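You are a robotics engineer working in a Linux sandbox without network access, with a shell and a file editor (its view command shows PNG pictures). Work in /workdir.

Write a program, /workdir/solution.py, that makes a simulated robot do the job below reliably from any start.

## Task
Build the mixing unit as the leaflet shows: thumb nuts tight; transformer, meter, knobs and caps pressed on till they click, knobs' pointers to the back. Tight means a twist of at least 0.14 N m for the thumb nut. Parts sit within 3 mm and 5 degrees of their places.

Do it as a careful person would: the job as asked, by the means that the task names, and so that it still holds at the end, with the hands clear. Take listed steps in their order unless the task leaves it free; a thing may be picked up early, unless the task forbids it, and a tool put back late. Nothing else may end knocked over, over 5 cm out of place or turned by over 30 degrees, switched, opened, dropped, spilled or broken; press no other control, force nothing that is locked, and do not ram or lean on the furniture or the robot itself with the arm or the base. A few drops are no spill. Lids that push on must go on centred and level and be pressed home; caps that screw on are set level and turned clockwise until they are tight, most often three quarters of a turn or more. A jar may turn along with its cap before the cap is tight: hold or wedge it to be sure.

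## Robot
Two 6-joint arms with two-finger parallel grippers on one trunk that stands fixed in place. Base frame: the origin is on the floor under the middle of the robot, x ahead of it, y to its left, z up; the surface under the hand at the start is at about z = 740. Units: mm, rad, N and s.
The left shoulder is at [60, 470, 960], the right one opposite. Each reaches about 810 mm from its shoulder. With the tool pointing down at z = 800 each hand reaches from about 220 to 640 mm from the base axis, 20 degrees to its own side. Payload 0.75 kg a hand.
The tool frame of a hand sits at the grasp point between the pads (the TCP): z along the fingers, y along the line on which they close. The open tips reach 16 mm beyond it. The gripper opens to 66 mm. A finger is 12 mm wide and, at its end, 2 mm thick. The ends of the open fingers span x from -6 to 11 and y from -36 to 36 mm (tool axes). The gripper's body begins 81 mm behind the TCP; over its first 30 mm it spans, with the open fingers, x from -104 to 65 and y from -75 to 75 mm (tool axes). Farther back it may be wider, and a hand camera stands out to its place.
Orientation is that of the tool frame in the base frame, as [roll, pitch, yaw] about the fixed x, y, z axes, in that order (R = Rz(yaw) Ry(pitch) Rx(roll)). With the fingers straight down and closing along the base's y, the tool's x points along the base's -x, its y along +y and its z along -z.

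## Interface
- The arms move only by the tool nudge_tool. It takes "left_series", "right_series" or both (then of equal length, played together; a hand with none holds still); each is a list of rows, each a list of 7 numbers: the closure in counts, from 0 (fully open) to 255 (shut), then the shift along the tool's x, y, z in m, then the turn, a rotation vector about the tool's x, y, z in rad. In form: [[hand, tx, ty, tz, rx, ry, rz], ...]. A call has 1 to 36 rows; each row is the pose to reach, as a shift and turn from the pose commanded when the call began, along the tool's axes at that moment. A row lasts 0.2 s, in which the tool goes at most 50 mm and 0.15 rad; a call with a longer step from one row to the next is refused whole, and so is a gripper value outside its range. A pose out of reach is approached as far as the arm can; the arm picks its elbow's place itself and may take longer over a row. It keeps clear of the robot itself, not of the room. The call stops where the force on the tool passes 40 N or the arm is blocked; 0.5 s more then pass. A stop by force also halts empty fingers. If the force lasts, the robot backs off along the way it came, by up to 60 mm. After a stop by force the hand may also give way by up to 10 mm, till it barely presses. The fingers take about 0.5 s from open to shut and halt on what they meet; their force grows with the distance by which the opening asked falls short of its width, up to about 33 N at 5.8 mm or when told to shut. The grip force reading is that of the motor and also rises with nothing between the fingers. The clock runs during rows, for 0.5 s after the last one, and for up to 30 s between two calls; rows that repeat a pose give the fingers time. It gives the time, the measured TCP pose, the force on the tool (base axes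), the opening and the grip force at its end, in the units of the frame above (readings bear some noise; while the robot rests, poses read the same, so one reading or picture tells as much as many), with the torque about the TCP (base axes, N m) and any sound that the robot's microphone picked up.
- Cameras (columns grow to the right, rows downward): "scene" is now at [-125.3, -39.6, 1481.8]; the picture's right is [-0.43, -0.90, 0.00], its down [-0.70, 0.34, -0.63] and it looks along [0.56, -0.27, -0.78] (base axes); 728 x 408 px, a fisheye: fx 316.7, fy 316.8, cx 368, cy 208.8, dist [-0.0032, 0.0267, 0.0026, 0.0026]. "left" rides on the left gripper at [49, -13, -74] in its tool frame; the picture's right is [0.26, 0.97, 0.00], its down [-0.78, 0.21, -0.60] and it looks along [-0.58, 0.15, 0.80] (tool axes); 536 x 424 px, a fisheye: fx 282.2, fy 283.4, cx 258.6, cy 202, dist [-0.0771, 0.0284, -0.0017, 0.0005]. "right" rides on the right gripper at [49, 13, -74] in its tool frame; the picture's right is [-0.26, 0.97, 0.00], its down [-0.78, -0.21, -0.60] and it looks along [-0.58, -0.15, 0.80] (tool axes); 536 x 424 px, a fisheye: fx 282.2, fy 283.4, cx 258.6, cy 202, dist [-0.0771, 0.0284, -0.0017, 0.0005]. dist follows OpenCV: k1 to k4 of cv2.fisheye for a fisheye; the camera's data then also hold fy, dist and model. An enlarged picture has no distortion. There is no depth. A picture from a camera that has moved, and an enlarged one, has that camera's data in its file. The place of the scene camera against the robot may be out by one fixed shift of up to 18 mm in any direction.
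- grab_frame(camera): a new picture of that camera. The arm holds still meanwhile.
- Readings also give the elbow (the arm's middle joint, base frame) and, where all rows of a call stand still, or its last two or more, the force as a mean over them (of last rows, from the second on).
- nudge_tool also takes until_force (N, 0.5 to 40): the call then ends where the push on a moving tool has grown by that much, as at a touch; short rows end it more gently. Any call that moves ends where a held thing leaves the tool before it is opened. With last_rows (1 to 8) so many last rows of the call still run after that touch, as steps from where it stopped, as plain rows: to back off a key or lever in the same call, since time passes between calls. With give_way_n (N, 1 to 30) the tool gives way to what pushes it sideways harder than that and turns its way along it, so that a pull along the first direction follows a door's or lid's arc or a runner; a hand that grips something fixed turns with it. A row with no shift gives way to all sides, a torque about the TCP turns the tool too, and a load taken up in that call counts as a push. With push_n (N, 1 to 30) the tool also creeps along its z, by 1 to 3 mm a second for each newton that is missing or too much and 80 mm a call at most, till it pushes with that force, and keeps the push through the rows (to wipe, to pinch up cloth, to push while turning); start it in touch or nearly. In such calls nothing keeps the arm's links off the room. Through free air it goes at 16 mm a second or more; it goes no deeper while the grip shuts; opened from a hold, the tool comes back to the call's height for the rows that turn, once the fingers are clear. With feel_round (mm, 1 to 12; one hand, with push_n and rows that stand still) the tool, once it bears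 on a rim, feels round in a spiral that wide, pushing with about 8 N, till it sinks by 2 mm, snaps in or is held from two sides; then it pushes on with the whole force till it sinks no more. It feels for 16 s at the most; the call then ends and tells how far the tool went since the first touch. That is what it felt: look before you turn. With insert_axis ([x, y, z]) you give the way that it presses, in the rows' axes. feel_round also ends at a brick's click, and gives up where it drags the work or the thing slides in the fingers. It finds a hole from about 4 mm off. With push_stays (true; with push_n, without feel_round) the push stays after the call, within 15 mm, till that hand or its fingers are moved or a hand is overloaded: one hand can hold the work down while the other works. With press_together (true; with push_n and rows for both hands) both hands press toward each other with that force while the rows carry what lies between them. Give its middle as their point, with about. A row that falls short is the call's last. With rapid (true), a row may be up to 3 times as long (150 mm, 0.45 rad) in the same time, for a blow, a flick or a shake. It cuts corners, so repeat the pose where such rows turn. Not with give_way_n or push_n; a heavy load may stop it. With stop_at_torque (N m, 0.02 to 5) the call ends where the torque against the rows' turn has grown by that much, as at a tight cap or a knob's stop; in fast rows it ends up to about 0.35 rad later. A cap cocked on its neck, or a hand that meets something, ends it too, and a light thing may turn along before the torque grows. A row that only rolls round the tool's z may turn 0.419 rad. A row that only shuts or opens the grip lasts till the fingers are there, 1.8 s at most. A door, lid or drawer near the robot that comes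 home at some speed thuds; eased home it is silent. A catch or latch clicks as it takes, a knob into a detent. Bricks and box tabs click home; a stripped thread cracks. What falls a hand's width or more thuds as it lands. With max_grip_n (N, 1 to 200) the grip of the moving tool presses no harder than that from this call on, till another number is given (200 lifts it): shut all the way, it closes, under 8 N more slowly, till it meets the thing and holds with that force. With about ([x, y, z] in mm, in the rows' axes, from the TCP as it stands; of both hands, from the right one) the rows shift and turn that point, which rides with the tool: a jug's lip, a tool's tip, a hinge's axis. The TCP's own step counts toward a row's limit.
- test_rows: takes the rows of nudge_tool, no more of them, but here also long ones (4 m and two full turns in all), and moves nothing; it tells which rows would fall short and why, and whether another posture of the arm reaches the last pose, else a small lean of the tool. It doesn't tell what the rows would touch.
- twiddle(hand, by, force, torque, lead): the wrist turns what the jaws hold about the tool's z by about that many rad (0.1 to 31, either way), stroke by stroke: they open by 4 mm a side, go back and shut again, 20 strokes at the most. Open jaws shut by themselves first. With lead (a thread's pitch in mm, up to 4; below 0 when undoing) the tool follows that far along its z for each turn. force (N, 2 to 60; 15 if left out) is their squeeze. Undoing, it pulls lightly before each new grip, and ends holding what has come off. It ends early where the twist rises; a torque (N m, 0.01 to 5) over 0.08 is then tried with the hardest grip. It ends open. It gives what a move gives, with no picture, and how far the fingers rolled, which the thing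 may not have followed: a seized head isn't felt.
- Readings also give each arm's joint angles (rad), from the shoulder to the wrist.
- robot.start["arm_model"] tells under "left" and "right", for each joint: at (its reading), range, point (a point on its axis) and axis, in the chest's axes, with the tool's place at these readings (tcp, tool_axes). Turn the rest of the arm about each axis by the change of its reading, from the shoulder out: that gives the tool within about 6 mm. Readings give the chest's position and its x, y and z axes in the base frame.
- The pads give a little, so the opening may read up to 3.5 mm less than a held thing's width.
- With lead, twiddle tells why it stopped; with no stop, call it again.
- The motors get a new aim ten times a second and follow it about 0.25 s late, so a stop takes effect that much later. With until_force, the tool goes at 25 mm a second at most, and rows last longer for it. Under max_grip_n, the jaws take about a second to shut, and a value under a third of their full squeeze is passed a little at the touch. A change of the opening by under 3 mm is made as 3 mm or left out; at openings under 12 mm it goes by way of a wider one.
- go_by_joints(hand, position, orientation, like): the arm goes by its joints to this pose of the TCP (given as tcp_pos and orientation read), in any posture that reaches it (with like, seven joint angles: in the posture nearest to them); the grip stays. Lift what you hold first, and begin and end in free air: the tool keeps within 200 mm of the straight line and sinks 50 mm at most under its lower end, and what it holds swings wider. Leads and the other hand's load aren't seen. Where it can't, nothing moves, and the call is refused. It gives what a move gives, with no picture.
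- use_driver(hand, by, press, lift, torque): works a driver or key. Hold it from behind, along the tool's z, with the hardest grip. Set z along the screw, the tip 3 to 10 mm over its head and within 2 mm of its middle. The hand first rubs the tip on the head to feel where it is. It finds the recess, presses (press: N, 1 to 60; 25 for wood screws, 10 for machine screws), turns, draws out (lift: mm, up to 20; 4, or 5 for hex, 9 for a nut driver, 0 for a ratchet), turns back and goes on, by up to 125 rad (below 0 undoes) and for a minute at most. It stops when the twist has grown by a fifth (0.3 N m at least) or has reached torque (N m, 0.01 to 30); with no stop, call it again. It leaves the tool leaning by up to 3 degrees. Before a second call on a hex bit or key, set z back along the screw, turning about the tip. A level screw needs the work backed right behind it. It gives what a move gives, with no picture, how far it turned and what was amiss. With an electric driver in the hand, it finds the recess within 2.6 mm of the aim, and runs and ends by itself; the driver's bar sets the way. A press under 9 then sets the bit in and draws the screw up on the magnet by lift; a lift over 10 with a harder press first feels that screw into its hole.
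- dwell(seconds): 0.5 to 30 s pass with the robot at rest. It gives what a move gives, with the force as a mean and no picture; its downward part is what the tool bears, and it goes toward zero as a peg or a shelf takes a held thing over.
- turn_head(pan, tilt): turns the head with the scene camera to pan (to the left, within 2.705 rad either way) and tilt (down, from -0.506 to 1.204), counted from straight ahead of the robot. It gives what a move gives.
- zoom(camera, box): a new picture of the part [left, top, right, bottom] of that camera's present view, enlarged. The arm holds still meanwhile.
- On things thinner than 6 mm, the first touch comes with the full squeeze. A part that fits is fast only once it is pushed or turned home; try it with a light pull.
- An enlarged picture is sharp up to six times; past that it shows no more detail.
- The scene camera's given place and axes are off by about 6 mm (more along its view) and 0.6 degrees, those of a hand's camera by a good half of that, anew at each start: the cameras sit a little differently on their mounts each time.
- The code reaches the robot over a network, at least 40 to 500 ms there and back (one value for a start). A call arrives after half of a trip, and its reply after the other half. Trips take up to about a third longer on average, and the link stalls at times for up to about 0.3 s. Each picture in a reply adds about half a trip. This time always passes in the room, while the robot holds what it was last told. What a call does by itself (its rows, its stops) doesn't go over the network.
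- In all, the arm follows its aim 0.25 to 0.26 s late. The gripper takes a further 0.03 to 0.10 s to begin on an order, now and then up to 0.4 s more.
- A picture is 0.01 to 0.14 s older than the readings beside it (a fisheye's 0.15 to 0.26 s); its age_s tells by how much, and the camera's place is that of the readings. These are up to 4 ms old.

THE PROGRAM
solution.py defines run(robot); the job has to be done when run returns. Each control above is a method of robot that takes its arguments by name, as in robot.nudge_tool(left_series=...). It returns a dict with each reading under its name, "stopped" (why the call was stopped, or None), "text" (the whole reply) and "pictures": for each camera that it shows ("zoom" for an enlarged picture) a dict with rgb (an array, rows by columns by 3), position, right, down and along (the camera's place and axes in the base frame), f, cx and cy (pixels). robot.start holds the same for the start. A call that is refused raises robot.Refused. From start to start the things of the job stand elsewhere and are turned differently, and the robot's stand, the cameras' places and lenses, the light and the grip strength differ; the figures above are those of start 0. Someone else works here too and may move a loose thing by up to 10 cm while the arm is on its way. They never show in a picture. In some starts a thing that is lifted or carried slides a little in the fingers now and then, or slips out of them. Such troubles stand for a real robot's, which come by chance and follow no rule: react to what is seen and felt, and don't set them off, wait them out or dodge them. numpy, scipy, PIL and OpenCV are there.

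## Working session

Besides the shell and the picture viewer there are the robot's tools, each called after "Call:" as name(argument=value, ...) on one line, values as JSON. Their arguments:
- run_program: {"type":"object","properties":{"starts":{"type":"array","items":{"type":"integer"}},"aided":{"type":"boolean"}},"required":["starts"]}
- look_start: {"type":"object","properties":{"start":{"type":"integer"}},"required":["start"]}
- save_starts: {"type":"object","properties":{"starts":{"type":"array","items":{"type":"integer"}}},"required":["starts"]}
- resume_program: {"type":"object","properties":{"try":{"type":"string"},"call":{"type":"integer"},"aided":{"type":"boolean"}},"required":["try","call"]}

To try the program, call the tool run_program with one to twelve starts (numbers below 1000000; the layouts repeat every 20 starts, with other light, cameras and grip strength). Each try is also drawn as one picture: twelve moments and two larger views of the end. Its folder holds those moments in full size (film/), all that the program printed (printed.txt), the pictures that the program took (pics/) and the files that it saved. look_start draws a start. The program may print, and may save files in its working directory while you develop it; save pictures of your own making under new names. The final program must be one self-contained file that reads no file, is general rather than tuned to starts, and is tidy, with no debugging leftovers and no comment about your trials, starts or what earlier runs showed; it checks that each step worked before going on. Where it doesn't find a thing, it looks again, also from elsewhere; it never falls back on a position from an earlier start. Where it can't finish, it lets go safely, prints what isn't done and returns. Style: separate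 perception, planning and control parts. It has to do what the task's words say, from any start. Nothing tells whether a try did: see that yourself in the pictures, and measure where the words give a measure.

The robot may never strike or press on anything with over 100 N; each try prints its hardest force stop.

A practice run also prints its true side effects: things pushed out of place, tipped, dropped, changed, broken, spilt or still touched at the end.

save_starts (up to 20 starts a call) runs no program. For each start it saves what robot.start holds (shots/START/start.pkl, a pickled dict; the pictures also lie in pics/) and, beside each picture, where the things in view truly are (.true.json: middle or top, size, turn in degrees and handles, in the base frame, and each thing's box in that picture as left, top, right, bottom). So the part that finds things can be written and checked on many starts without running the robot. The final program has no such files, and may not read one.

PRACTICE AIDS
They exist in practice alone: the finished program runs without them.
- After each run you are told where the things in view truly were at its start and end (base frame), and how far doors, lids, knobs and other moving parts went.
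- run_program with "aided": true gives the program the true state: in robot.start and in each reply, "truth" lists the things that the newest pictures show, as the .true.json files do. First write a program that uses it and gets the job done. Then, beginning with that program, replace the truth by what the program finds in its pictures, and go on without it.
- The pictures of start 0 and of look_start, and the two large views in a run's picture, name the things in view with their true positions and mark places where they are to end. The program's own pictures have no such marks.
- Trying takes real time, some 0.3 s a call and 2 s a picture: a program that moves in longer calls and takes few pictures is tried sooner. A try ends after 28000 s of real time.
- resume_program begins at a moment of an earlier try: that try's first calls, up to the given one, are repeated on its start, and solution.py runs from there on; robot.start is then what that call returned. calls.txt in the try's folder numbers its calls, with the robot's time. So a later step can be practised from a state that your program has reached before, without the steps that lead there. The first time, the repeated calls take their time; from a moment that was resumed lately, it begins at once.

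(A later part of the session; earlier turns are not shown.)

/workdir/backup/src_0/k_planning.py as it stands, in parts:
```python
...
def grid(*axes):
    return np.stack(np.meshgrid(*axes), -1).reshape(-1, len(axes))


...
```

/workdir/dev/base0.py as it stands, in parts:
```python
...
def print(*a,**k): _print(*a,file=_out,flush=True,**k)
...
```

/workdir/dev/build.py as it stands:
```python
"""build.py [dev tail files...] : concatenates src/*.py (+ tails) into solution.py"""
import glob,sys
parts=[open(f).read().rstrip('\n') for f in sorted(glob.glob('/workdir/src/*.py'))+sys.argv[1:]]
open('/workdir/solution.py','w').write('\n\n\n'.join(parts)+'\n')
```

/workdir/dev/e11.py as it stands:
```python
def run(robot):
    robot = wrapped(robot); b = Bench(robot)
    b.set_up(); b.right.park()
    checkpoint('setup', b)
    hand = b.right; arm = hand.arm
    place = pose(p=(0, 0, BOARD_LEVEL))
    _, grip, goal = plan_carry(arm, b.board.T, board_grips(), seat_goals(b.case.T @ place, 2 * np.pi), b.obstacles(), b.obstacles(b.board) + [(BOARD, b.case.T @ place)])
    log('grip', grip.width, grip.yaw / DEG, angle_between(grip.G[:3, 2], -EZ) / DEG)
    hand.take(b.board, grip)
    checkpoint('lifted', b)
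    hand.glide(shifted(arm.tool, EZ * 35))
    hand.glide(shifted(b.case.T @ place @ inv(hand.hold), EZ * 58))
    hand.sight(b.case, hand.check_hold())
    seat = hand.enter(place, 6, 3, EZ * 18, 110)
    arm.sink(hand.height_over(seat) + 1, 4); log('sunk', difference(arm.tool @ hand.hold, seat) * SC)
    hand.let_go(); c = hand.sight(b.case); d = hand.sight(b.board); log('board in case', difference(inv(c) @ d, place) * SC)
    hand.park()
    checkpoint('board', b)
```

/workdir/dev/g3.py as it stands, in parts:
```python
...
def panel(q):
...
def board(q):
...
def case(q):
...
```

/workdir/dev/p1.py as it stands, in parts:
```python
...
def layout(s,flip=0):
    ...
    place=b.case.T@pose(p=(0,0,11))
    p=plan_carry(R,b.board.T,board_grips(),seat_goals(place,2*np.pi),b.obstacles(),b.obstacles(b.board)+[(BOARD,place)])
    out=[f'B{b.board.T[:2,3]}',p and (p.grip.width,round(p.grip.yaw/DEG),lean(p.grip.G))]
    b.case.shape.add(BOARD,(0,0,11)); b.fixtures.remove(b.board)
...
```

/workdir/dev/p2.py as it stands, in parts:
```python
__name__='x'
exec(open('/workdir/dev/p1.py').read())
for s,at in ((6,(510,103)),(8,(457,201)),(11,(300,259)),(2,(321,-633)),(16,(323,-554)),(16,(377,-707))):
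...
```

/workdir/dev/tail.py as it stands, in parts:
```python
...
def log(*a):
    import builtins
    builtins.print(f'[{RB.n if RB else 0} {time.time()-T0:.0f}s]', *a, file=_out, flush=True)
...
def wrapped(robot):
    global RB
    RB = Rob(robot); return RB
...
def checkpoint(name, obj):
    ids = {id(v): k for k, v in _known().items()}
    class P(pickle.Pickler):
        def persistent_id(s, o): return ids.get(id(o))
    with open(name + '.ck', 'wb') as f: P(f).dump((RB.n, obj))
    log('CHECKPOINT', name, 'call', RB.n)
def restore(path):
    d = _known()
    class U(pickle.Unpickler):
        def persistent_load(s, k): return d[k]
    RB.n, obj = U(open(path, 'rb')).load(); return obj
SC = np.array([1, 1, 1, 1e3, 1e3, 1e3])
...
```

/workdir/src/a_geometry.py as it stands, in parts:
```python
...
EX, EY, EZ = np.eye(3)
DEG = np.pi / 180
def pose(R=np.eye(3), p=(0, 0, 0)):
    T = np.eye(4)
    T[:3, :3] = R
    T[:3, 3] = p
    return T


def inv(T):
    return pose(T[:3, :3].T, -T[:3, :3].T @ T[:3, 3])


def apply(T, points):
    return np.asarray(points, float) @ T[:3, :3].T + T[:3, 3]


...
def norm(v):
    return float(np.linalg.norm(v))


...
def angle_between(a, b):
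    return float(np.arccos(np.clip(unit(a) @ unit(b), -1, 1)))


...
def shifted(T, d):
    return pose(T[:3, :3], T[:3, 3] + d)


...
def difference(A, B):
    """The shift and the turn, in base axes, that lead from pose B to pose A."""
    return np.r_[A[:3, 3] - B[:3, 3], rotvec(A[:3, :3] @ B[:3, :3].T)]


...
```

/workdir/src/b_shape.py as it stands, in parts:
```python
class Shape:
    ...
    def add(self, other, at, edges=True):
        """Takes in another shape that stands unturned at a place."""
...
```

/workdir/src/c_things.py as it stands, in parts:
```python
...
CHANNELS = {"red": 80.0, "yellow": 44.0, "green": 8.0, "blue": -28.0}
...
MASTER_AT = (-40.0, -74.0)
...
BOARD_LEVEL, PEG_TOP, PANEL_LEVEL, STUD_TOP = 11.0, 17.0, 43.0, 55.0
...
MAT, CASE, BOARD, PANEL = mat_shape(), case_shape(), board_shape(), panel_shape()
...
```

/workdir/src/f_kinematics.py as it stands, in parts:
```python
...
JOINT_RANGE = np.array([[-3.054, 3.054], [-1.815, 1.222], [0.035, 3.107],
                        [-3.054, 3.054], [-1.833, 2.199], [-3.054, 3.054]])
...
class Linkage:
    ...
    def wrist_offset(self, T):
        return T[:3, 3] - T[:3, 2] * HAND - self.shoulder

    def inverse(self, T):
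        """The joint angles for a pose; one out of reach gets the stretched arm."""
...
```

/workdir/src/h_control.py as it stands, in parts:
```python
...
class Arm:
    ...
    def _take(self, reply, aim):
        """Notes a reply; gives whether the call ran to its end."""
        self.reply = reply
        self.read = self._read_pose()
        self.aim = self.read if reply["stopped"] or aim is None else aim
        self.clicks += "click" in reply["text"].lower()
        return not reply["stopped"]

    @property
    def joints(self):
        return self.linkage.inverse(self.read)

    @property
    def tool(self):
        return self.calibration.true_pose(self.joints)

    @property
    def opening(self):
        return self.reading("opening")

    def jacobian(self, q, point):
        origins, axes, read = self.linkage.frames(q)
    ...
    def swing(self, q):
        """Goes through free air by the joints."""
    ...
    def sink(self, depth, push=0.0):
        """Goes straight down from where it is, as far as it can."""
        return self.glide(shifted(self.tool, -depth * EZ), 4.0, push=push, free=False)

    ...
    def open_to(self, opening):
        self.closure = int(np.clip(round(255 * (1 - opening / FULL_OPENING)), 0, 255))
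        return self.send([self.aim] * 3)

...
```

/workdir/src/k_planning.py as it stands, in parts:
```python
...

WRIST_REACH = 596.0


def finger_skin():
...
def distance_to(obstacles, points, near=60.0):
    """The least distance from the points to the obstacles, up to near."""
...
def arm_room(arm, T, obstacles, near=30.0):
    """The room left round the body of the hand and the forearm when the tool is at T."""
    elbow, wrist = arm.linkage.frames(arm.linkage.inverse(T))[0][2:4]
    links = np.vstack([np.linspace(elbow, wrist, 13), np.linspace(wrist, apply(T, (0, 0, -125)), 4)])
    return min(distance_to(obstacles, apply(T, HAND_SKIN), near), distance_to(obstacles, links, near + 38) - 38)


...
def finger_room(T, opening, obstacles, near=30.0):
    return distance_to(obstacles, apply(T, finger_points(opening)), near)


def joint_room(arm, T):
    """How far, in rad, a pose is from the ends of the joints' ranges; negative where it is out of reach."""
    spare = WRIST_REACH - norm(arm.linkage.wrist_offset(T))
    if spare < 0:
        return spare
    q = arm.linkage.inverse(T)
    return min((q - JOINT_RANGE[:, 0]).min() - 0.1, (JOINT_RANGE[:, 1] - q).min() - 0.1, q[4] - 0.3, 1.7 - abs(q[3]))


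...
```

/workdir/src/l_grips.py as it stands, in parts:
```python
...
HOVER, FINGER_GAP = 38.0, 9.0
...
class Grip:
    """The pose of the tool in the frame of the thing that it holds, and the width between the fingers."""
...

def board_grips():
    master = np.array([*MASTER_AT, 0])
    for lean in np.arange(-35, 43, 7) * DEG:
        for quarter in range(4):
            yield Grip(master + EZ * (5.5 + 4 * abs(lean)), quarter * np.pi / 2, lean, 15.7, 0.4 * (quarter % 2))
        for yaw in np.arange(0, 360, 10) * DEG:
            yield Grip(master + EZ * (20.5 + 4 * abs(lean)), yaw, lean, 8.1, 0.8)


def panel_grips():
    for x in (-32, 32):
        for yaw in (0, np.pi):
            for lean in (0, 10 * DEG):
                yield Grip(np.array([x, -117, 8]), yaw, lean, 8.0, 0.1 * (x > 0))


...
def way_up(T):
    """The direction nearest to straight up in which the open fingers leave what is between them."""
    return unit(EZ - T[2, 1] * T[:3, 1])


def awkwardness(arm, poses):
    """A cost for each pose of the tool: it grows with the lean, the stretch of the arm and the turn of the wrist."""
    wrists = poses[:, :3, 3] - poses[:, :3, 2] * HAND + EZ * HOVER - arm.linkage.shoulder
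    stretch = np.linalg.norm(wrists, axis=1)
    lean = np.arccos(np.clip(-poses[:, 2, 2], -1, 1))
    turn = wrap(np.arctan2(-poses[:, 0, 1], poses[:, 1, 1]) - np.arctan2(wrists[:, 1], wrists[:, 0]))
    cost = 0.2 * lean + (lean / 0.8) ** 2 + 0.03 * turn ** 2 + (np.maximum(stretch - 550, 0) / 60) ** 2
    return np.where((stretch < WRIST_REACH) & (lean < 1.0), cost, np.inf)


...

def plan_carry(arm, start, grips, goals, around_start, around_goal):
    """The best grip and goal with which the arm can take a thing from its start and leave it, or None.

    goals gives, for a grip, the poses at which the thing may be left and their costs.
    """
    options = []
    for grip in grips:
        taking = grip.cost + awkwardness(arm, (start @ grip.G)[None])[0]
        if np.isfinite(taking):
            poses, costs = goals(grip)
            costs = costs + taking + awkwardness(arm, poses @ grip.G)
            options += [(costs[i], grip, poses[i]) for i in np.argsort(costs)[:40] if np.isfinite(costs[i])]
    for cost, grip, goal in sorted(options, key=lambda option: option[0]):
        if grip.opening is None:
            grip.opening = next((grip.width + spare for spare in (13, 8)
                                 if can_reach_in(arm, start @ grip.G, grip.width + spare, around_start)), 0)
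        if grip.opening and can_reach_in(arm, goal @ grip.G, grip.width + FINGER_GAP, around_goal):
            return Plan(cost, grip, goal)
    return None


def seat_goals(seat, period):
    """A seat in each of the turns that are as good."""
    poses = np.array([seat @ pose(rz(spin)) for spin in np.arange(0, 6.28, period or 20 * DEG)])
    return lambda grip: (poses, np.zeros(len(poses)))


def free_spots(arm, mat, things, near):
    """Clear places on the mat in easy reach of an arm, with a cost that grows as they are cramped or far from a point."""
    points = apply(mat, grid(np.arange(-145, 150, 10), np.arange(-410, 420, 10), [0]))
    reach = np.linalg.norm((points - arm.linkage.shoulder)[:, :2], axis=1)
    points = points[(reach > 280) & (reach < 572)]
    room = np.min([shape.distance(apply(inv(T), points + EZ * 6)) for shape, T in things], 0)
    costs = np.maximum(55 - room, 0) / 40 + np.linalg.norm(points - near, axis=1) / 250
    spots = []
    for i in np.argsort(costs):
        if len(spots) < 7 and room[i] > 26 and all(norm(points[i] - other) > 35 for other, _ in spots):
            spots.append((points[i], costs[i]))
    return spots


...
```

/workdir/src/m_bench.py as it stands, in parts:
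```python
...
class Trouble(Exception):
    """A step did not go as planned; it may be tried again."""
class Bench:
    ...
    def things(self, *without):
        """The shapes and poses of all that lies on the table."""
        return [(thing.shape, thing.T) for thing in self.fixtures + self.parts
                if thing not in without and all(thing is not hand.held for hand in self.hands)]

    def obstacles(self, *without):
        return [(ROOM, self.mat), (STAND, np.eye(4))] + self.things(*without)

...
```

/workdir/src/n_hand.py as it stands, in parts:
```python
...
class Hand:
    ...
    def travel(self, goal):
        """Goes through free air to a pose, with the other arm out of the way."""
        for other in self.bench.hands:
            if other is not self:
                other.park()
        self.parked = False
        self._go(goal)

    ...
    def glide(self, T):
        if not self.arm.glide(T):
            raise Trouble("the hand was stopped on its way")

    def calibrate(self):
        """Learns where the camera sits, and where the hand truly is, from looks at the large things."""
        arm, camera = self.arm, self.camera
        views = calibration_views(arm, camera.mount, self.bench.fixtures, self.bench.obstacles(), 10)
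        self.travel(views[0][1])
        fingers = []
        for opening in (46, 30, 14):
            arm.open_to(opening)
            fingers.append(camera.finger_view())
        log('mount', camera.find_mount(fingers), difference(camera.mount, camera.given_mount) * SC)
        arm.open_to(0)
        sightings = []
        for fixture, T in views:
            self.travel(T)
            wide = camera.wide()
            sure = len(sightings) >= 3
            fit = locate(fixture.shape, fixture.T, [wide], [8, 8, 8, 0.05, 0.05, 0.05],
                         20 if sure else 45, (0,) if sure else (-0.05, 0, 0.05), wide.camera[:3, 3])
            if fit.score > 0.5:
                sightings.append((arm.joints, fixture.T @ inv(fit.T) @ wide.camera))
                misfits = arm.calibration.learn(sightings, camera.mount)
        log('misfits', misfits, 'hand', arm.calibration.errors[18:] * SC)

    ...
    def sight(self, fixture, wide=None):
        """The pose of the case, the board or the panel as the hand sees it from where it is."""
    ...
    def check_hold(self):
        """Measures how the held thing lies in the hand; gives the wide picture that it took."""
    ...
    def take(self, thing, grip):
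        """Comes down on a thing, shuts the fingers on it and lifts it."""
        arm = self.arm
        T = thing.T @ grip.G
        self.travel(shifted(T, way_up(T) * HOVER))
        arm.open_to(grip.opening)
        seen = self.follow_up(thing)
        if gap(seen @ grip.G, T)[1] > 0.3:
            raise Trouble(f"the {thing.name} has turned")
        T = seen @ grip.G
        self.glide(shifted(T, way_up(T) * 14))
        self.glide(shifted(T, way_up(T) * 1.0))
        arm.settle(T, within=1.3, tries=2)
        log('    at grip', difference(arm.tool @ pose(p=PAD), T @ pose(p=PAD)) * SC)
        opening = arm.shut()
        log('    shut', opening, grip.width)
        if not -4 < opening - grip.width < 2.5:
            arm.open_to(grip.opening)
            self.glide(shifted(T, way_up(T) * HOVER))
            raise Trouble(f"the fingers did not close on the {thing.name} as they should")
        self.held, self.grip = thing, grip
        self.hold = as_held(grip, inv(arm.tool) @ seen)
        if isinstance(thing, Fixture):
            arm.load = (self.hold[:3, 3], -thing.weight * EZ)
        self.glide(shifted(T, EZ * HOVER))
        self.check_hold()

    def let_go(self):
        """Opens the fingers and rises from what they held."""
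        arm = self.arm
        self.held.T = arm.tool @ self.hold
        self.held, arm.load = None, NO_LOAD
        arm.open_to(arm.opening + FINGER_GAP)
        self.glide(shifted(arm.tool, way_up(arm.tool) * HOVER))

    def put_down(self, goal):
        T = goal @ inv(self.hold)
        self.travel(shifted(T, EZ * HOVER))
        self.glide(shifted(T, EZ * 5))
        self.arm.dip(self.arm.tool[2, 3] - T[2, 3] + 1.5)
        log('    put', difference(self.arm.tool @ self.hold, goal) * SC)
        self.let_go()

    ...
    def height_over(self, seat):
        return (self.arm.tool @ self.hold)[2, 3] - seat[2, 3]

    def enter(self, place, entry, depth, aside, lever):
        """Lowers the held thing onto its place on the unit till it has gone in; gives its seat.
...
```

```bash
cd /workdir && for s in 106 103 115; do cut -c1-900 runs/014_start$s/out.txt; done; grep -h "grip\|misfits" runs/014_start101/out.txt
```

```text
[9 12s] map [0.85, 0.89, 0.95]
[9 59s] parts [('red fader cap', [383.0, -656.0, 756.0], 0), ('blue gain knob', [345.0, -602.0, 756.0], 0), ('green gain knob', [307.0, -674.0, 757.0], 0), ('blue fader cap', [299.0, -541.0, 756.0], 2), ('yellow gain knob', [394.0, -531.0, 757.0], 0), ('master knob', [392.0, -175.0, 757.0], 1), ('transformer', [304.0, -13.0, 760.0], 0), ('thumb nut', [389.0, 53.0, 757.0], 0), ('thumb nut', [379.0, -56.0, 757.0], 0), ('thumb nut', [431.0, -53.0, 756.0], 0), ('meter', [452.0, 99.0, 759.0], 73), ('thumb nut', [517.0, 105.0, 751.0], 90)] doubts 4
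[19 71s] mount 0.9206398535819391 [-7.1   2.28  6.64  1.03  6.69  0.16]
[47 94s] misfits [1.35 0.99 1.16 1.04 3.23 0.68 4.57 2.47 4.21 1.13] hand [-0.    1.05 -0.72 -6.18 -4.88  0.59]
[58 101s] mount 0.868354359137755 [-4.14 -2.97  2.61 -3.38  8.67 -2.51]
[90 133s] misfits [1.69 2.47 1.09 0.47 0.97 0.66 1.05 1.26 1.27 1.24] hand [ 0.14  1.38 -3.19  1.98 -8.01  6.37]
[91 134s] CHECKPOINT setup call 91
[91 134s] grip 15.7 0.0 7.000000000933291
[9 15s] map [0.76, 0.85, 0.98]
[9 58s] parts [('blue fader cap', [340.0, -392.0, 756.0], 90), ('red gain knob', [367.0, -439.0, 757.0], 0), ('blue gain knob', [356.0, -500.0, 757.0], 0), ('yellow fader cap', [314.0, -606.0, 756.0], 0), ('green fader cap', [324.0, -546.0, 756.0], 0), ('red fader cap', [307.0, -492.0, 756.0], 0), ('green gain knob', [400.0, -627.0, 756.0], 0), ('yellow gain knob', [423.0, -388.0, 757.0], 1), ('thumb nut', [393.0, 62.0, 756.0], 0), ('master knob', [399.0, -17.0, 757.0], 1), ('thumb nut', [323.0, 159.0, 757.0], 0), ('thumb nut', [390.0, 199.0, 757.0], 0), ('thumb nut', [434.0, 154.0, 757.0], 0), ('meter', [394.0, 109.0, 761.0], 91), ('transformer', [357.0, 265.0, 751.0], 91)] doubts 3
[22 72s] mount 0.887091351144026 [-1.92  1.85  5.48  6.01  3.75 -1.11]
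[51 99s] misfits [0.51 0.64 1.19 0.37 0.69 1.4  0.89 0.81 1.04 1.06] hand [  0.01   1.08  -2.47  -3.07  -4.85 -10.14]
[62 108s] mount 0.9300031036697142 [ 2.78 -1.91 -3.5  -4.02 12.23 -8.22]
[93 142s] misfits [1.12 0.65 0.65 0.38 1.77 0.45 0.27 0.89 1.63 1.41] hand [-0.24  1.27 -1.92  1.66 -7.2  26.  ]
[94 143s] CHECKPOINT setup call 94
[94 143s] grip 8.1 59.99999999999999 28.00000000021554
[98 147s]     sight board 0.78 967 [-0.73  0.43 -0.47 -1.82  3.45  1.48]
[100 149s]       settle [ 1.7   0.12 -0.33  0.06 -0.05 -0.01] [ 0.    2.29  0.   -6.91 -7.36  2.45]
[101 149s]       settle [-0.58 -0.42 -0.25  0.03  0.11 -0.04] [0.   0.   0.   0.   4.32 3.14]
[101 149s]     at grip [ 0.71  0.56  0.71 -2.55 -8.72  1.69]
[102 151s]     shut 7.6 8.1
[103 153s]    >> nudge_tool stopped in row 8 (right hand): the held thing left the tool; the commanded pose is now the measured one
[9 9s] map [0.83, 0.86, 0.98]
[9 58s] parts [('red fader cap', [347.0, -549.0, 756.0], 0), ('blue fader cap', [295.0, -360.0, 756.0], 0), ('blue gain knob', [408.0, -382.0, 756.0], 0), ('red gain knob', [390.0, -513.0, 756.0], 0), ('yellow fader cap', [363.0, -377.0, 756.0], 0), ('green fader cap', [351.0, -507.0, 756.0], 0), ('green gain knob', [300.0, -577.0, 756.0], 0), ('yellow gain knob', [357.0, -327.0, 756.0], 0), ('transformer', [406.0, 115.0, 760.0], 0), ('thumb nut', [305.0, 116.0, 756.0], 0), ('master knob', [396.0, 71.0, 757.0], 1), ('meter', [342.0, 344.0, 752.0], 91), ('thumb nut', [382.0, 177.0, 757.0], 0), ('thumb nut', [359.0, 285.0, 757.0], 0), ('thumb nut', [439.0, 309.0, 751.0], 90)] doubts 4
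[19 69s] mount 0.9147364543984292 [-0.06 -4.35 -3.73  7.14  5.84 -4.74]
[49 96s] misfits [0.48 1.69 0.69 1.31 1.57 0.42 0.96 0.33 1.17 1.57] hand [  1.12   0.66  -2.48  -4.84  -7.39 -10.33]
[60 104s] mount 0.8584982932225153 [-4.31 -0.52  1.55 -5.17  5.05 -3.83]
[90 134s] misfits [1.03 1.11 2.43 0.69 0.33 1.92 1.11 1.13 1.54 0.89] hand [ 0.82  0.42 -1.91  2.6  -8.26  0.1 ]
[91 135s] CHECKPOINT setup call 91
[53 105s] misfits [1.2  1.21 0.84 1.35 0.77 0.91 4.88 1.15 1.43 1.36] hand [ 1.14 -0.71 -1.53 -5.68 -8.28 19.28]
[96 147s] misfits [0.47 1.38 1.07 1.68 0.37 0.93 2.25 0.93 1.15 1.45] hand [  1.01   0.45  -2.67   3.36  -7.71 -18.13]
[97 149s] grip 15.7 0.0 21.00000000029856
```

```bash
cd /workdir && python3 - <<'E'
import cv2,glob
im=cv2.imread('runs/014_start103/film.png'); print(im.shape)
a=im[600:]; b=cv2.imread(sorted(glob.glob('runs/014_start103/ov/*'))[-1]); b=cv2.resize(b,(506,400))
import numpy as np
cv2.imwrite('/tmp/r24.png',np.hstack([a[:,640:],b]))
E
tail -3 runs/014_start103/calls.txt
```

```text
(1000, 1280, 3)
101 174.6 s nudge_tool
102 176.2 s nudge_tool
103 179.4 s nudge_tool
```

View /tmp/r24.png

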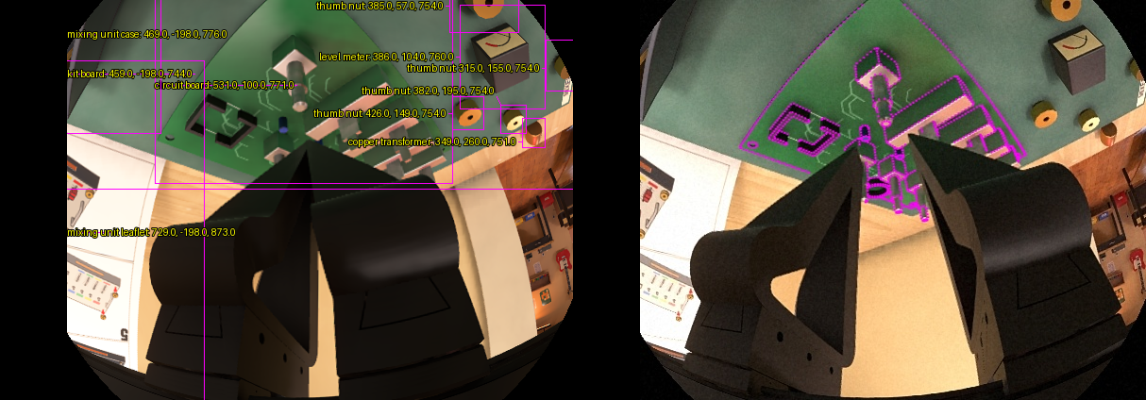

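```bash
cd /workdir && python3 - <<'E'
p='/workdir/src/h_control.py'; s=open(p).read()
s=s.replace('''    @property
    def opening(self):''','''    @property
    def shoulder(self):
        return self.linkage.shoulder + self.calibration.errors[:3]

    @property
    def opening(self):''',1)
open(p,'w').write(s)
p='/workdir/src/k_planning.py'; s=open(p).read()
s=s.replace('''    spare = WRIST_REACH - norm(arm.linkage.wrist_offset(T))
''','''    T = shifted(T, arm.linkage.shoulder - arm.shoulder)
    spare = WRIST_REACH - norm(arm.linkage.wrist_offset(T))
''')
open(p,'w').write(s)
p='/workdir/src/l_grips.py'; s=open(p).read()
s=s.replace('arm.linkage.shoulder','arm.shoulder')
a=s.index('def board_grips'); b=s.index('def panel_grips')
s=s[:a]+'''def board_grips(name):
    """Grips on flat bodies nearly level with the board's middle, across which it can't swing."""
    point, width = ((*MASTER_AT, 5.5), 15.7) if name == "right" else ((-14, CHANNELS["red"], 6.5), 11.7)
    for lean in np.arange(-32, 37, 4) * DEG:
        for yaw in (0, np.pi):
            yield Grip(point + EZ * 4 * abs(lean), yaw, lean, width)


'''+s[b:]
s=s.replace('''def plan_carry(''','''def clear_above(T, opening, obstacles):
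    """The pose over a grip at which the fingers are well clear of everything."""
    poses = [shifted(T, way_up(T) * height) for height in np.arange(HOVER, 90, 8)]
    return next((P for P in poses if finger_room(P, opening, obstacles) > 13), poses[-1])


def plan_carry(''',1)
open(p,'w').write(s)
p='/workdir/src/n_hand.py'; s=open(p).read()
s=s.replace('''        self.travel(shifted(T, way_up(T) * HOVER))
        arm.open_to(grip.opening)
''','''        self.travel(clear_above(T, grip.opening, self.bench.obstacles()))
        arm.open_to(grip.opening)
''')
s=s.replace('''            self.glide(shifted(T, way_up(T) * HOVER))
            raise''','''            self.rise()
            raise''')
s=s.replace('''        self.glide(shifted(arm.tool, way_up(arm.tool) * HOVER))
''','''        self.rise()
''')
s=s.replace('''    def calibrate(self):''','''    def rise(self):
        self.glide(clear_above(self.arm.tool, self.arm.opening, self.bench.obstacles()))

    def calibrate(self):''',1)
s=s.replace('''        self.travel(shifted(T, EZ * HOVER))
        self.glide(shifted(T, EZ * 5))''','''        (self.glide if isinstance(self.held, Fixture) else self.travel)(shifted(T, EZ * HOVER))
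        self.glide(shifted(T, EZ * 5))''')
open(p,'w').write(s)
p='/workdir/dev/p1.py'; s=open(p).read()
s=s.replace('''    p=plan_carry(R,b.board.T,board_grips(),seat_goals(place,2*np.pi),b.obstacles(),b.obstacles(b.board)+[(BOARD,place)])
    out=[f'B{b.board.T[:2,3]}',p and (p.grip.width,round(p.grip.yaw/DEG),lean(p.grip.G))]''','''    out=[f'B{b.board.T[:2,3]}']
    for n in range(2):
        p=plan_carry(R,b.board.T,board_grips('right'),seat_goals(place,2*np.pi),b.obstacles(),b.obstacles(b.board)+[(BOARD,place)])
        if p: out.append(lean(p.grip.G)); break
        goal=shifted(b.board.T,(0,-60,0)); p=plan_carry(b.left.arm,b.board.T,board_grips('left'),seat_goals(goal,2*np.pi),b.obstacles(),b.obstacles(b.board)+[(BOARD,goal)]); out.append(p and f'l{lean(p.grip.G)}'); b.board.T=goal
    if os.environ.get('B'): print(s,*out); continue''')
open(p,'w').write(s)
E
B=1 python3 dev/p1.py 0 7 1 3 15 14 2 5 11
```

```text
0 B[534. -43.] 4
7 B[534.   7.] 12
1 B[534.  57.] 20
3 B[534. 107.] l4 16
15 B[534. 157.] l0 l8
14 B[584.   7.] 20
2 B[584.  57.] l24 16
5 B[584. 107.] l16 l24
11 B[484. 107.] 24
```

```bash
cd /workdir && cat > dev/p2.py <<'E'
__name__='x'
exec(open('/workdir/dev/p1.py').read())
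for s in (15,5):
    b=layout(s); arm=b.right.arm; B=shifted(b.board.T,(0,-60,0)); b.board.T=B; place=b.case.T@pose(p=(0,0,11))
    for g in board_grips('right'):
        T=B@g.G
        if g.yaw==0 and T[0,2]>.38: print(s,lean(T),[(round(joint_room(arm,P),2),round(finger_room(P,g.width+9,o),1),round(arm_room(arm,P,o),1)) for P,o in ((T,b.obstacles()),(shifted(T,EZ*38),b.obstacles()),(place@g.G,b.obstacles(b.board)))],arm.linkage.inverse(T))
E
python3 dev/p2.py | sed 's/np.float64//g'
```

```text
15 24 [(-7.68, (3.4), (18.8)), (-8.55, (9.5), 30.0), ((0.14), (6.7), 30.0)] [ 0.96  1.3   0.37 -0.36  1.24  1.03]
15 28 [((-0.09), (3.3), (11.9)), (-0.44, (9.5), 30.0), ((0.11), (5.7), 30.0)] [ 0.97  1.21  0.56 -0.45  1.12  1.12]
15 32 [((-0.05), (3.3), (6.1)), ((0.02), (9.5), 30.0), ((0.11), (6.4), 30.0)] [ 0.99  1.17  0.67 -0.54  1.04  1.21]
15 36 [((-0.02), (3.2), (6.1)), ((0.05), (9.5), 30.0), ((0.14), (5.2), 30.0)] [ 1.01  1.14  0.76 -0.64  0.98  1.31]
5 24 [((-0.08), (3.4), (18.8)), (-0.67, (9.5), 30.0), ((0.09), (6.7), 30.0)] [ 0.84  1.2   0.56 -0.34  1.11  0.95]
5 28 [((-0.02), (3.3), (11.9)), ((0.04), (9.5), 30.0), ((0.04), (5.7), 30.0)] [ 0.86  1.14  0.7  -0.43  1.01  1.04]
5 32 [((0.02), (3.3), (6.1)), ((0.08), (9.5), 30.0), ((0.02), (6.4), 30.0)] [ 0.87  1.11  0.8  -0.53  0.92  1.13]
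5 36 [((0.04), (3.2), (6.1)), ((0.11), (9.5), 30.0), ((0.04), (5.2), 30.0)] [ 0.89  1.08  0.88 -0.65  0.86  1.24]
```

```bash
cd /workdir && python3 - <<'E'
p='/workdir/src/k_planning.py'; s=open(p).read()
s=s.replace('''    return min((q - JOINT_RANGE[:, 0]).min() - 0.1, (JOINT_RANGE[:, 1] - q).min() - 0.1, q[4] - 0.3, 1.7 - abs(q[3]))''','''    return min((q - JOINT_RANGE[:, 0] - JOINT_MARGIN).min(), (JOINT_RANGE[:, 1] - q - JOINT_MARGIN).min(),
               q[4] - 0.3, 1.7 - abs(q[3]))''').replace('WRIST_REACH = 596.0\n','WRIST_REACH = 596.0\nJOINT_MARGIN = np.array([0.1, 0.04, 0.1, 0.1, 0.1, 0.15])\n')
open(p,'w').write(s)
p='/workdir/src/l_grips.py'; s=open(p).read()
s=s.replace('''def free_spots(''','''def footprint(fixture, T):
    """Points that cover the underside of the case, the board or the panel."""
    a, b = np.array(fixture.size) / 2
    return apply(T, grid(np.linspace(-a, a, 19), np.linspace(-b, b, 27), [5]))


def free_spots(''',1)
open(p,'w').write(s)
E
cat > src/p_job.py <<'E'
# =====================================================================================
# The job, step by step
# =====================================================================================

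BOARD_PLACE, PANEL_PLACE = pose(p=(0, 0, BOARD_LEVEL)), pose(p=(0, 0, PANEL_LEVEL))


class Job:
    def __init__(self, bench):
        self.bench, self.case, self.hand = bench, bench.case, bench.right

    def plan_move(self, hand, fixture, grips, start, goal):
        around = self.bench.obstacles(fixture)
        return plan_carry(hand.arm, start, grips, seat_goals(goal, 2 * np.pi),
                          around + [(fixture.shape, start)], around + [(fixture.shape, goal)])

    def plan_board(self, start):
        return self.plan_move(self.hand, self.bench.board, board_grips("right"), start, self.case.T @ BOARD_PLACE)

    def bring_board_near(self):
        """Has the left hand set the board down where the right hand reaches it best."""
        bench, board = self.bench, self.bench.board
        options = []
        for shift in grid([0, -15, -30, -45], [-30, -45, -60, -85], [0]):
            T = shifted(board.T, bench.mat[:3, :3] @ shift)
            if distance_to(bench.things(board), footprint(board, T)) > 8:
                first, second = self.plan_move(bench.left, board, board_grips("left"), board.T, T), self.plan_board(T)
                if first and second:
                    options.append((0.5 * first.cost + second.cost, first))
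        if not options:
            raise Trouble("the board is out of reach")
        plan = min(options, key=lambda option: option[0])[1]
        log('near', plan.goal[:2, 3] - board.T[:2, 3], angle_between(plan.grip.G[:3, 2], -EZ) / DEG)
        bench.left.take(board, plan.grip)
        bench.left.put_down(plan.goal)

    def seat_board(self):
        hand, board = self.hand, self.bench.board
        if not self.plan_board(board.T):
            self.bring_board_near()
        plan = self.plan_board(board.T)
        if not plan:
            raise Trouble("the board is out of reach")
        log('grip', plan.cost, angle_between(plan.grip.G[:3, 2], -EZ) / DEG)
        hand.take(board, plan.grip)
        hand.glide(shifted(hand.arm.tool, EZ * (72 - hand.height_over(self.case.T))))
        hand.glide(shifted(plan.goal @ inv(hand.hold), EZ * 58))
        hand.sight(self.case, hand.check_hold())
        seat = hand.enter(BOARD_PLACE, PEG_TOP - BOARD_LEVEL, 3, EZ * 18, 110)
        hand.arm.sink(hand.height_over(seat) + 1, 3)
        log('sunk', difference(hand.arm.tool @ hand.hold, seat) * SC)
        hand.let_go()
        wide = hand.camera.wide()
        log('board in case', difference(inv(hand.sight(self.case, wide)) @ hand.sight(board, wide), BOARD_PLACE) * SC)
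        self.bench.fixtures.remove(board)
        self.case.shape.add(BOARD, BOARD_PLACE[:3, 3])


E
cat > dev/p2.py <<'E'
__name__='x'
exec(open('/workdir/dev/p1.py').read())
for s in (15,5,2,16,3,10,19,11):
    b=layout(s); j=Job(b); t0=time.time()
    b.left.take=lambda *a:0
    b.left.put_down=lambda T:setattr(b.board,'T',T)
    if not j.plan_board(b.board.T): j.bring_board_near()
    print(s,lean(j.plan_board(b.board.T).grip.G),round(time.time()-t0,1))
E
python3 dev/p2.py
cat > dev/e12.py <<'E'
def resumed(robot, name):
    """Loads the checkpoint whose arm readings match robot.start."""
    import glob
    for f in sorted(glob.glob(f'/workdir/runs/*_start{os.getcwd().split("start")[-1]}/{name}.ck'), reverse=True):
        return restore(f)
def run(robot):
    robot = wrapped(robot); b = resumed(robot, 'setup')
    j = Job(b); j.seat_board(); checkpoint('board', b)
E
python3 dev/build.py dev/tail.py dev/e12.py
```

```text
near [-30. -60.] 0.00011459665254114654
15 24 0.2
near [-45. -60.] 8.000000000815385
5 20 0.4
near [-45. -60.] 16.000000000399655
2 8 0.4
near [  0. -60.] 24.000000000257366
16 16 0.1
near [  0. -60.] 4.00000000163873
3 16 0.1
near [-15. -60.] 4.00000000163873
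10 16 0.2
near [-15. -60.] 4.00000000163873
19 16 0.2
11 20 0.0
```

Call:
resume_program(try="014_start115", call=91, aided=true)

```text
start 115: the program ran to its end; ended at 200 s after 37 calls; force stops 0; side effects: none; picture: runs/015_start115/film.png
truly, at the start (base frame, mm): circuit board middle [534.0, 157.0, 771.0], turned -90.0 degrees; mixing unit panel middle [529.0, -448.0, 766.0], turned -90.0 degrees; copper transformer middle [408.0, 110.0, 760.0], turned -108.0 degrees; level meter middle [341.0, 338.0, 752.0], turned 75.0 degrees; gain knob middle [397.0, -519.0, 756.0], turned -39.0 degrees; fader cap middle [354.0, -556.0, 755.0], turned -56.0 degrees; thumb nut middle [306.0, 110.0, 754.0], turned 148.0 degrees; gain knob middle [362.0, -333.0, 756.0], turned 29.0 degrees; fader cap middle [369.0, -383.0, 755.0], turned 38.0 degrees; thumb nut middle [383.0, 172.0, 754.0], turned -14.0 degrees; gain knob middle [307.0, -584.0, 756.0], turned -21.0 degrees; fader cap middle [358.0, -513.0, 755.0], turned -81.0 degrees; thumb nut middle [359.0, 280.0, 754.0], turned 99.0 degrees; gain knob middle [414.0, -388.0, 756.0], turned 163.0 degrees; fader cap middle [301.0, -367.0, 755.0], turned 147.0 degrees; thumb nut middle [440.0, 303.0, 750.0], turned -3.0 degrees
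truly, at the end (base frame, mm): circuit board middle [470.0, -148.0, 783.0], turned -90.0 degrees; mixing unit panel middle [529.0, -448.0, 766.0], turned -90.0 degrees; copper transformer middle [408.0, 110.0, 760.0], turned -108.0 degrees; level meter middle [341.0, 338.0, 752.0], turned 75.0 degrees; gain knob middle [397.0, -519.0, 756.0], turned -39.0 degrees; fader cap middle [354.0, -556.0, 755.0], turned -56.0 degrees; thumb nut middle [306.0, 110.0, 754.0], turned 148.0 degrees; gain knob middle [362.0, -333.0, 756.0], turned 29.0 degrees; fader cap middle [369.0, -383.0, 755.0], turned 38.0 degrees; thumb nut middle [383.0, 172.0, 754.0], turned -14.0 degrees; gain knob middle [307.0, -584.0, 756.0], turned -21.0 degrees; fader cap middle [358.0, -513.0, 755.0], turned -81.0 degrees; thumb nut middle [359.0, 280.0, 754.0], turned 99.0 degrees; gain knob middle [414.0, -388.0, 756.0], turned 163.0 degrees; fader cap middle [301.0, -367.0, 755.0], turned 147.0 degrees; thumb nut middle [440.0, 303.0, 750.0], turned -3.0 degrees
```

```bash
cd /workdir && cat runs/015_start115/out.txt && ls runs/015_start115 runs/015_start115/ov | head -80 && wc -l src/*.py dev/*.py
```

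```text
[91 51s] near [-30.5  -59.75] 0.00011459665254114654
[94 54s]     sight board 0.75 1074 [-0.27  0.18  0.42  0.71  1.42  0.94]
[96 56s]       settle [ 0.46 -0.11 -0.44 -0.01  0.02  0.  ] [0.   2.43 0.   0.   0.   0.  ]
[96 56s]     at grip [-0.01 -0.12  1.26  0.99 -1.31 -0.01]
[97 57s]     shut 11.5 11.7
[99 60s]     hold 0.75 [-0.52 -0.28 -0.12  3.88 -1.71  0.29] 11.5
[102 64s]     put [-1.1   0.6   0.19  5.72  6.08  3.78]
[104 66s] grip 1.134259144089865 20.000000000314866
[109 72s]     sight board 0.74 1028 [ 1.27  0.06 -0.8  -3.54 -2.9   2.06]
[111 73s]       settle [ 0.84 -0.19 -0.85 -0.04 -0.01  0.06] [ 0.    4.19  0.   -4.04  0.    0.  ]
[111 73s]     at grip [-0.41  0.84  2.44  3.57  0.74 -2.32]
[112 75s]     shut 15.4 15.7
[114 77s]     hold 0.71 [ 0.01 -0.12 -0.01  1.57  4.17 -2.72] 15.4
[117 83s]     hold 0.71 [-0.    0.02 -0.09  2.02 -1.97 -0.34] 15.4
[117 83s]     sight case 0.84 222 [ 0.13  0.75 -0.33 -0.56  7.09 -1.38]
[119 86s]     hold 0.71 [-0.    0.02 -0.04  0.51 -2.53 -0.5 ] 15.4
[119 86s]     sight case 0.84 353 [ 0.04 -0.16 -0.28  2.86  3.26 -1.08]
[120 87s]       settle [ 0.75 -0.49 -0.61 -0.07 -0.02 -0.53] [ 0.    3.7   0.   -4.98  0.    8.97]
[121 89s]       settle [ 0.58  0.94  0.32  0.3  -0.19 -0.04] [ 0.    0.    0.    0.   -6.03  2.91]
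[122 90s]       settle [-0.14  0.13  0.02 -0.07 -0.13  0.58] [ 0.    0.    0.   -2.13  0.   -3.77]
[123 90s]       settle [ 0.1   0.26  0.01  0.14  0.04 -0.15] [0.   0.   0.   2.16 0.   0.  ]
[124 92s]    dip 0 (0, 0) height 1.61 [-0.75 -0.61  1.61 -4.45  2.07  2.89] [1.5, 0.7, -2.4]
[125 97s] sunk [ 0.77  0.1   0.3  -0.78 -3.02  2.08]
[128 100s]     sight case 0.76 522 [ 0.31 -0.37 -0.51 -3.36  5.59 -0.68]
[128 100s]     sight board 0.77 1026 [-0.11 -0.82  0.   -1.06  1.62 -0.68]
[128 100s] board in case [ 0.33 -0.42  0.54  4.41 -3.68  2.08]
[128 100s] CHECKPOINT board call 128
runs/015_start115:
board.ck
calls.txt
film
film.png
out.txt
ov
pics
printed.txt
solution.py

runs/015_start115/ov:
0094_sight.jpg
0099_hold.jpg
0109_sight.jpg
0114_hold.jpg
0117_hold.jpg
0117_sight.jpg
0119_hold.jpg
0119_sight.jpg
0128_sight.jpg
   114 src/a_geometry.py
   117 src/b_shape.py
   255 src/c_things.py
   286 src/d_vision.py
    96 src/f_kinematics.py
    91 src/g_cameras.py
   166 src/h_control.py
    57 src/i_survey.py
   188 src/j_parts.py
   143 src/k_planning.py
   163 src/l_grips.py
    89 src/m_bench.py
   222 src/n_hand.py
    58 src/p_job.py
    87 dev/base0.py
     4 dev/build.py
    26 dev/e1.py
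    23 dev/e10.py
    18 dev/e11.py
     8 dev/e12.py
    38 dev/e2.py
    31 dev/e3.py
    26 dev/e4.py
    13 dev/e5.py
    23 dev/e6.py
    30 dev/e7.py
    42 dev/e8.py
    33 dev/e9.py
    35 dev/g1.py
    14 dev/g10.py
    23 dev/g11.py
     4 dev/g12.py
    11 dev/g13.py
    19 dev/g14.py
    17 dev/g15.py
    17 dev/g16.py
    15 dev/g2.py
    59 dev/g3.py
    20 dev/g4.py
    33 dev/g5.py
    18 dev/g6.py
    28 dev/g7.py
    31 dev/g8.py
    19 dev/g9.py
     7 dev/h1.py
     3 dev/h2.py
    15 dev/h3.py
    10 dev/h4.py
    34 dev/h5.py
    13 dev/h6.py
    30 dev/h7.py
    12 dev/lay.py
    41 dev/lib.py
    16 dev/mont.py
    52 dev/p1.py
     8 dev/p2.py
    13 dev/rect.py
    51 dev/tail.py
  3115 total
```

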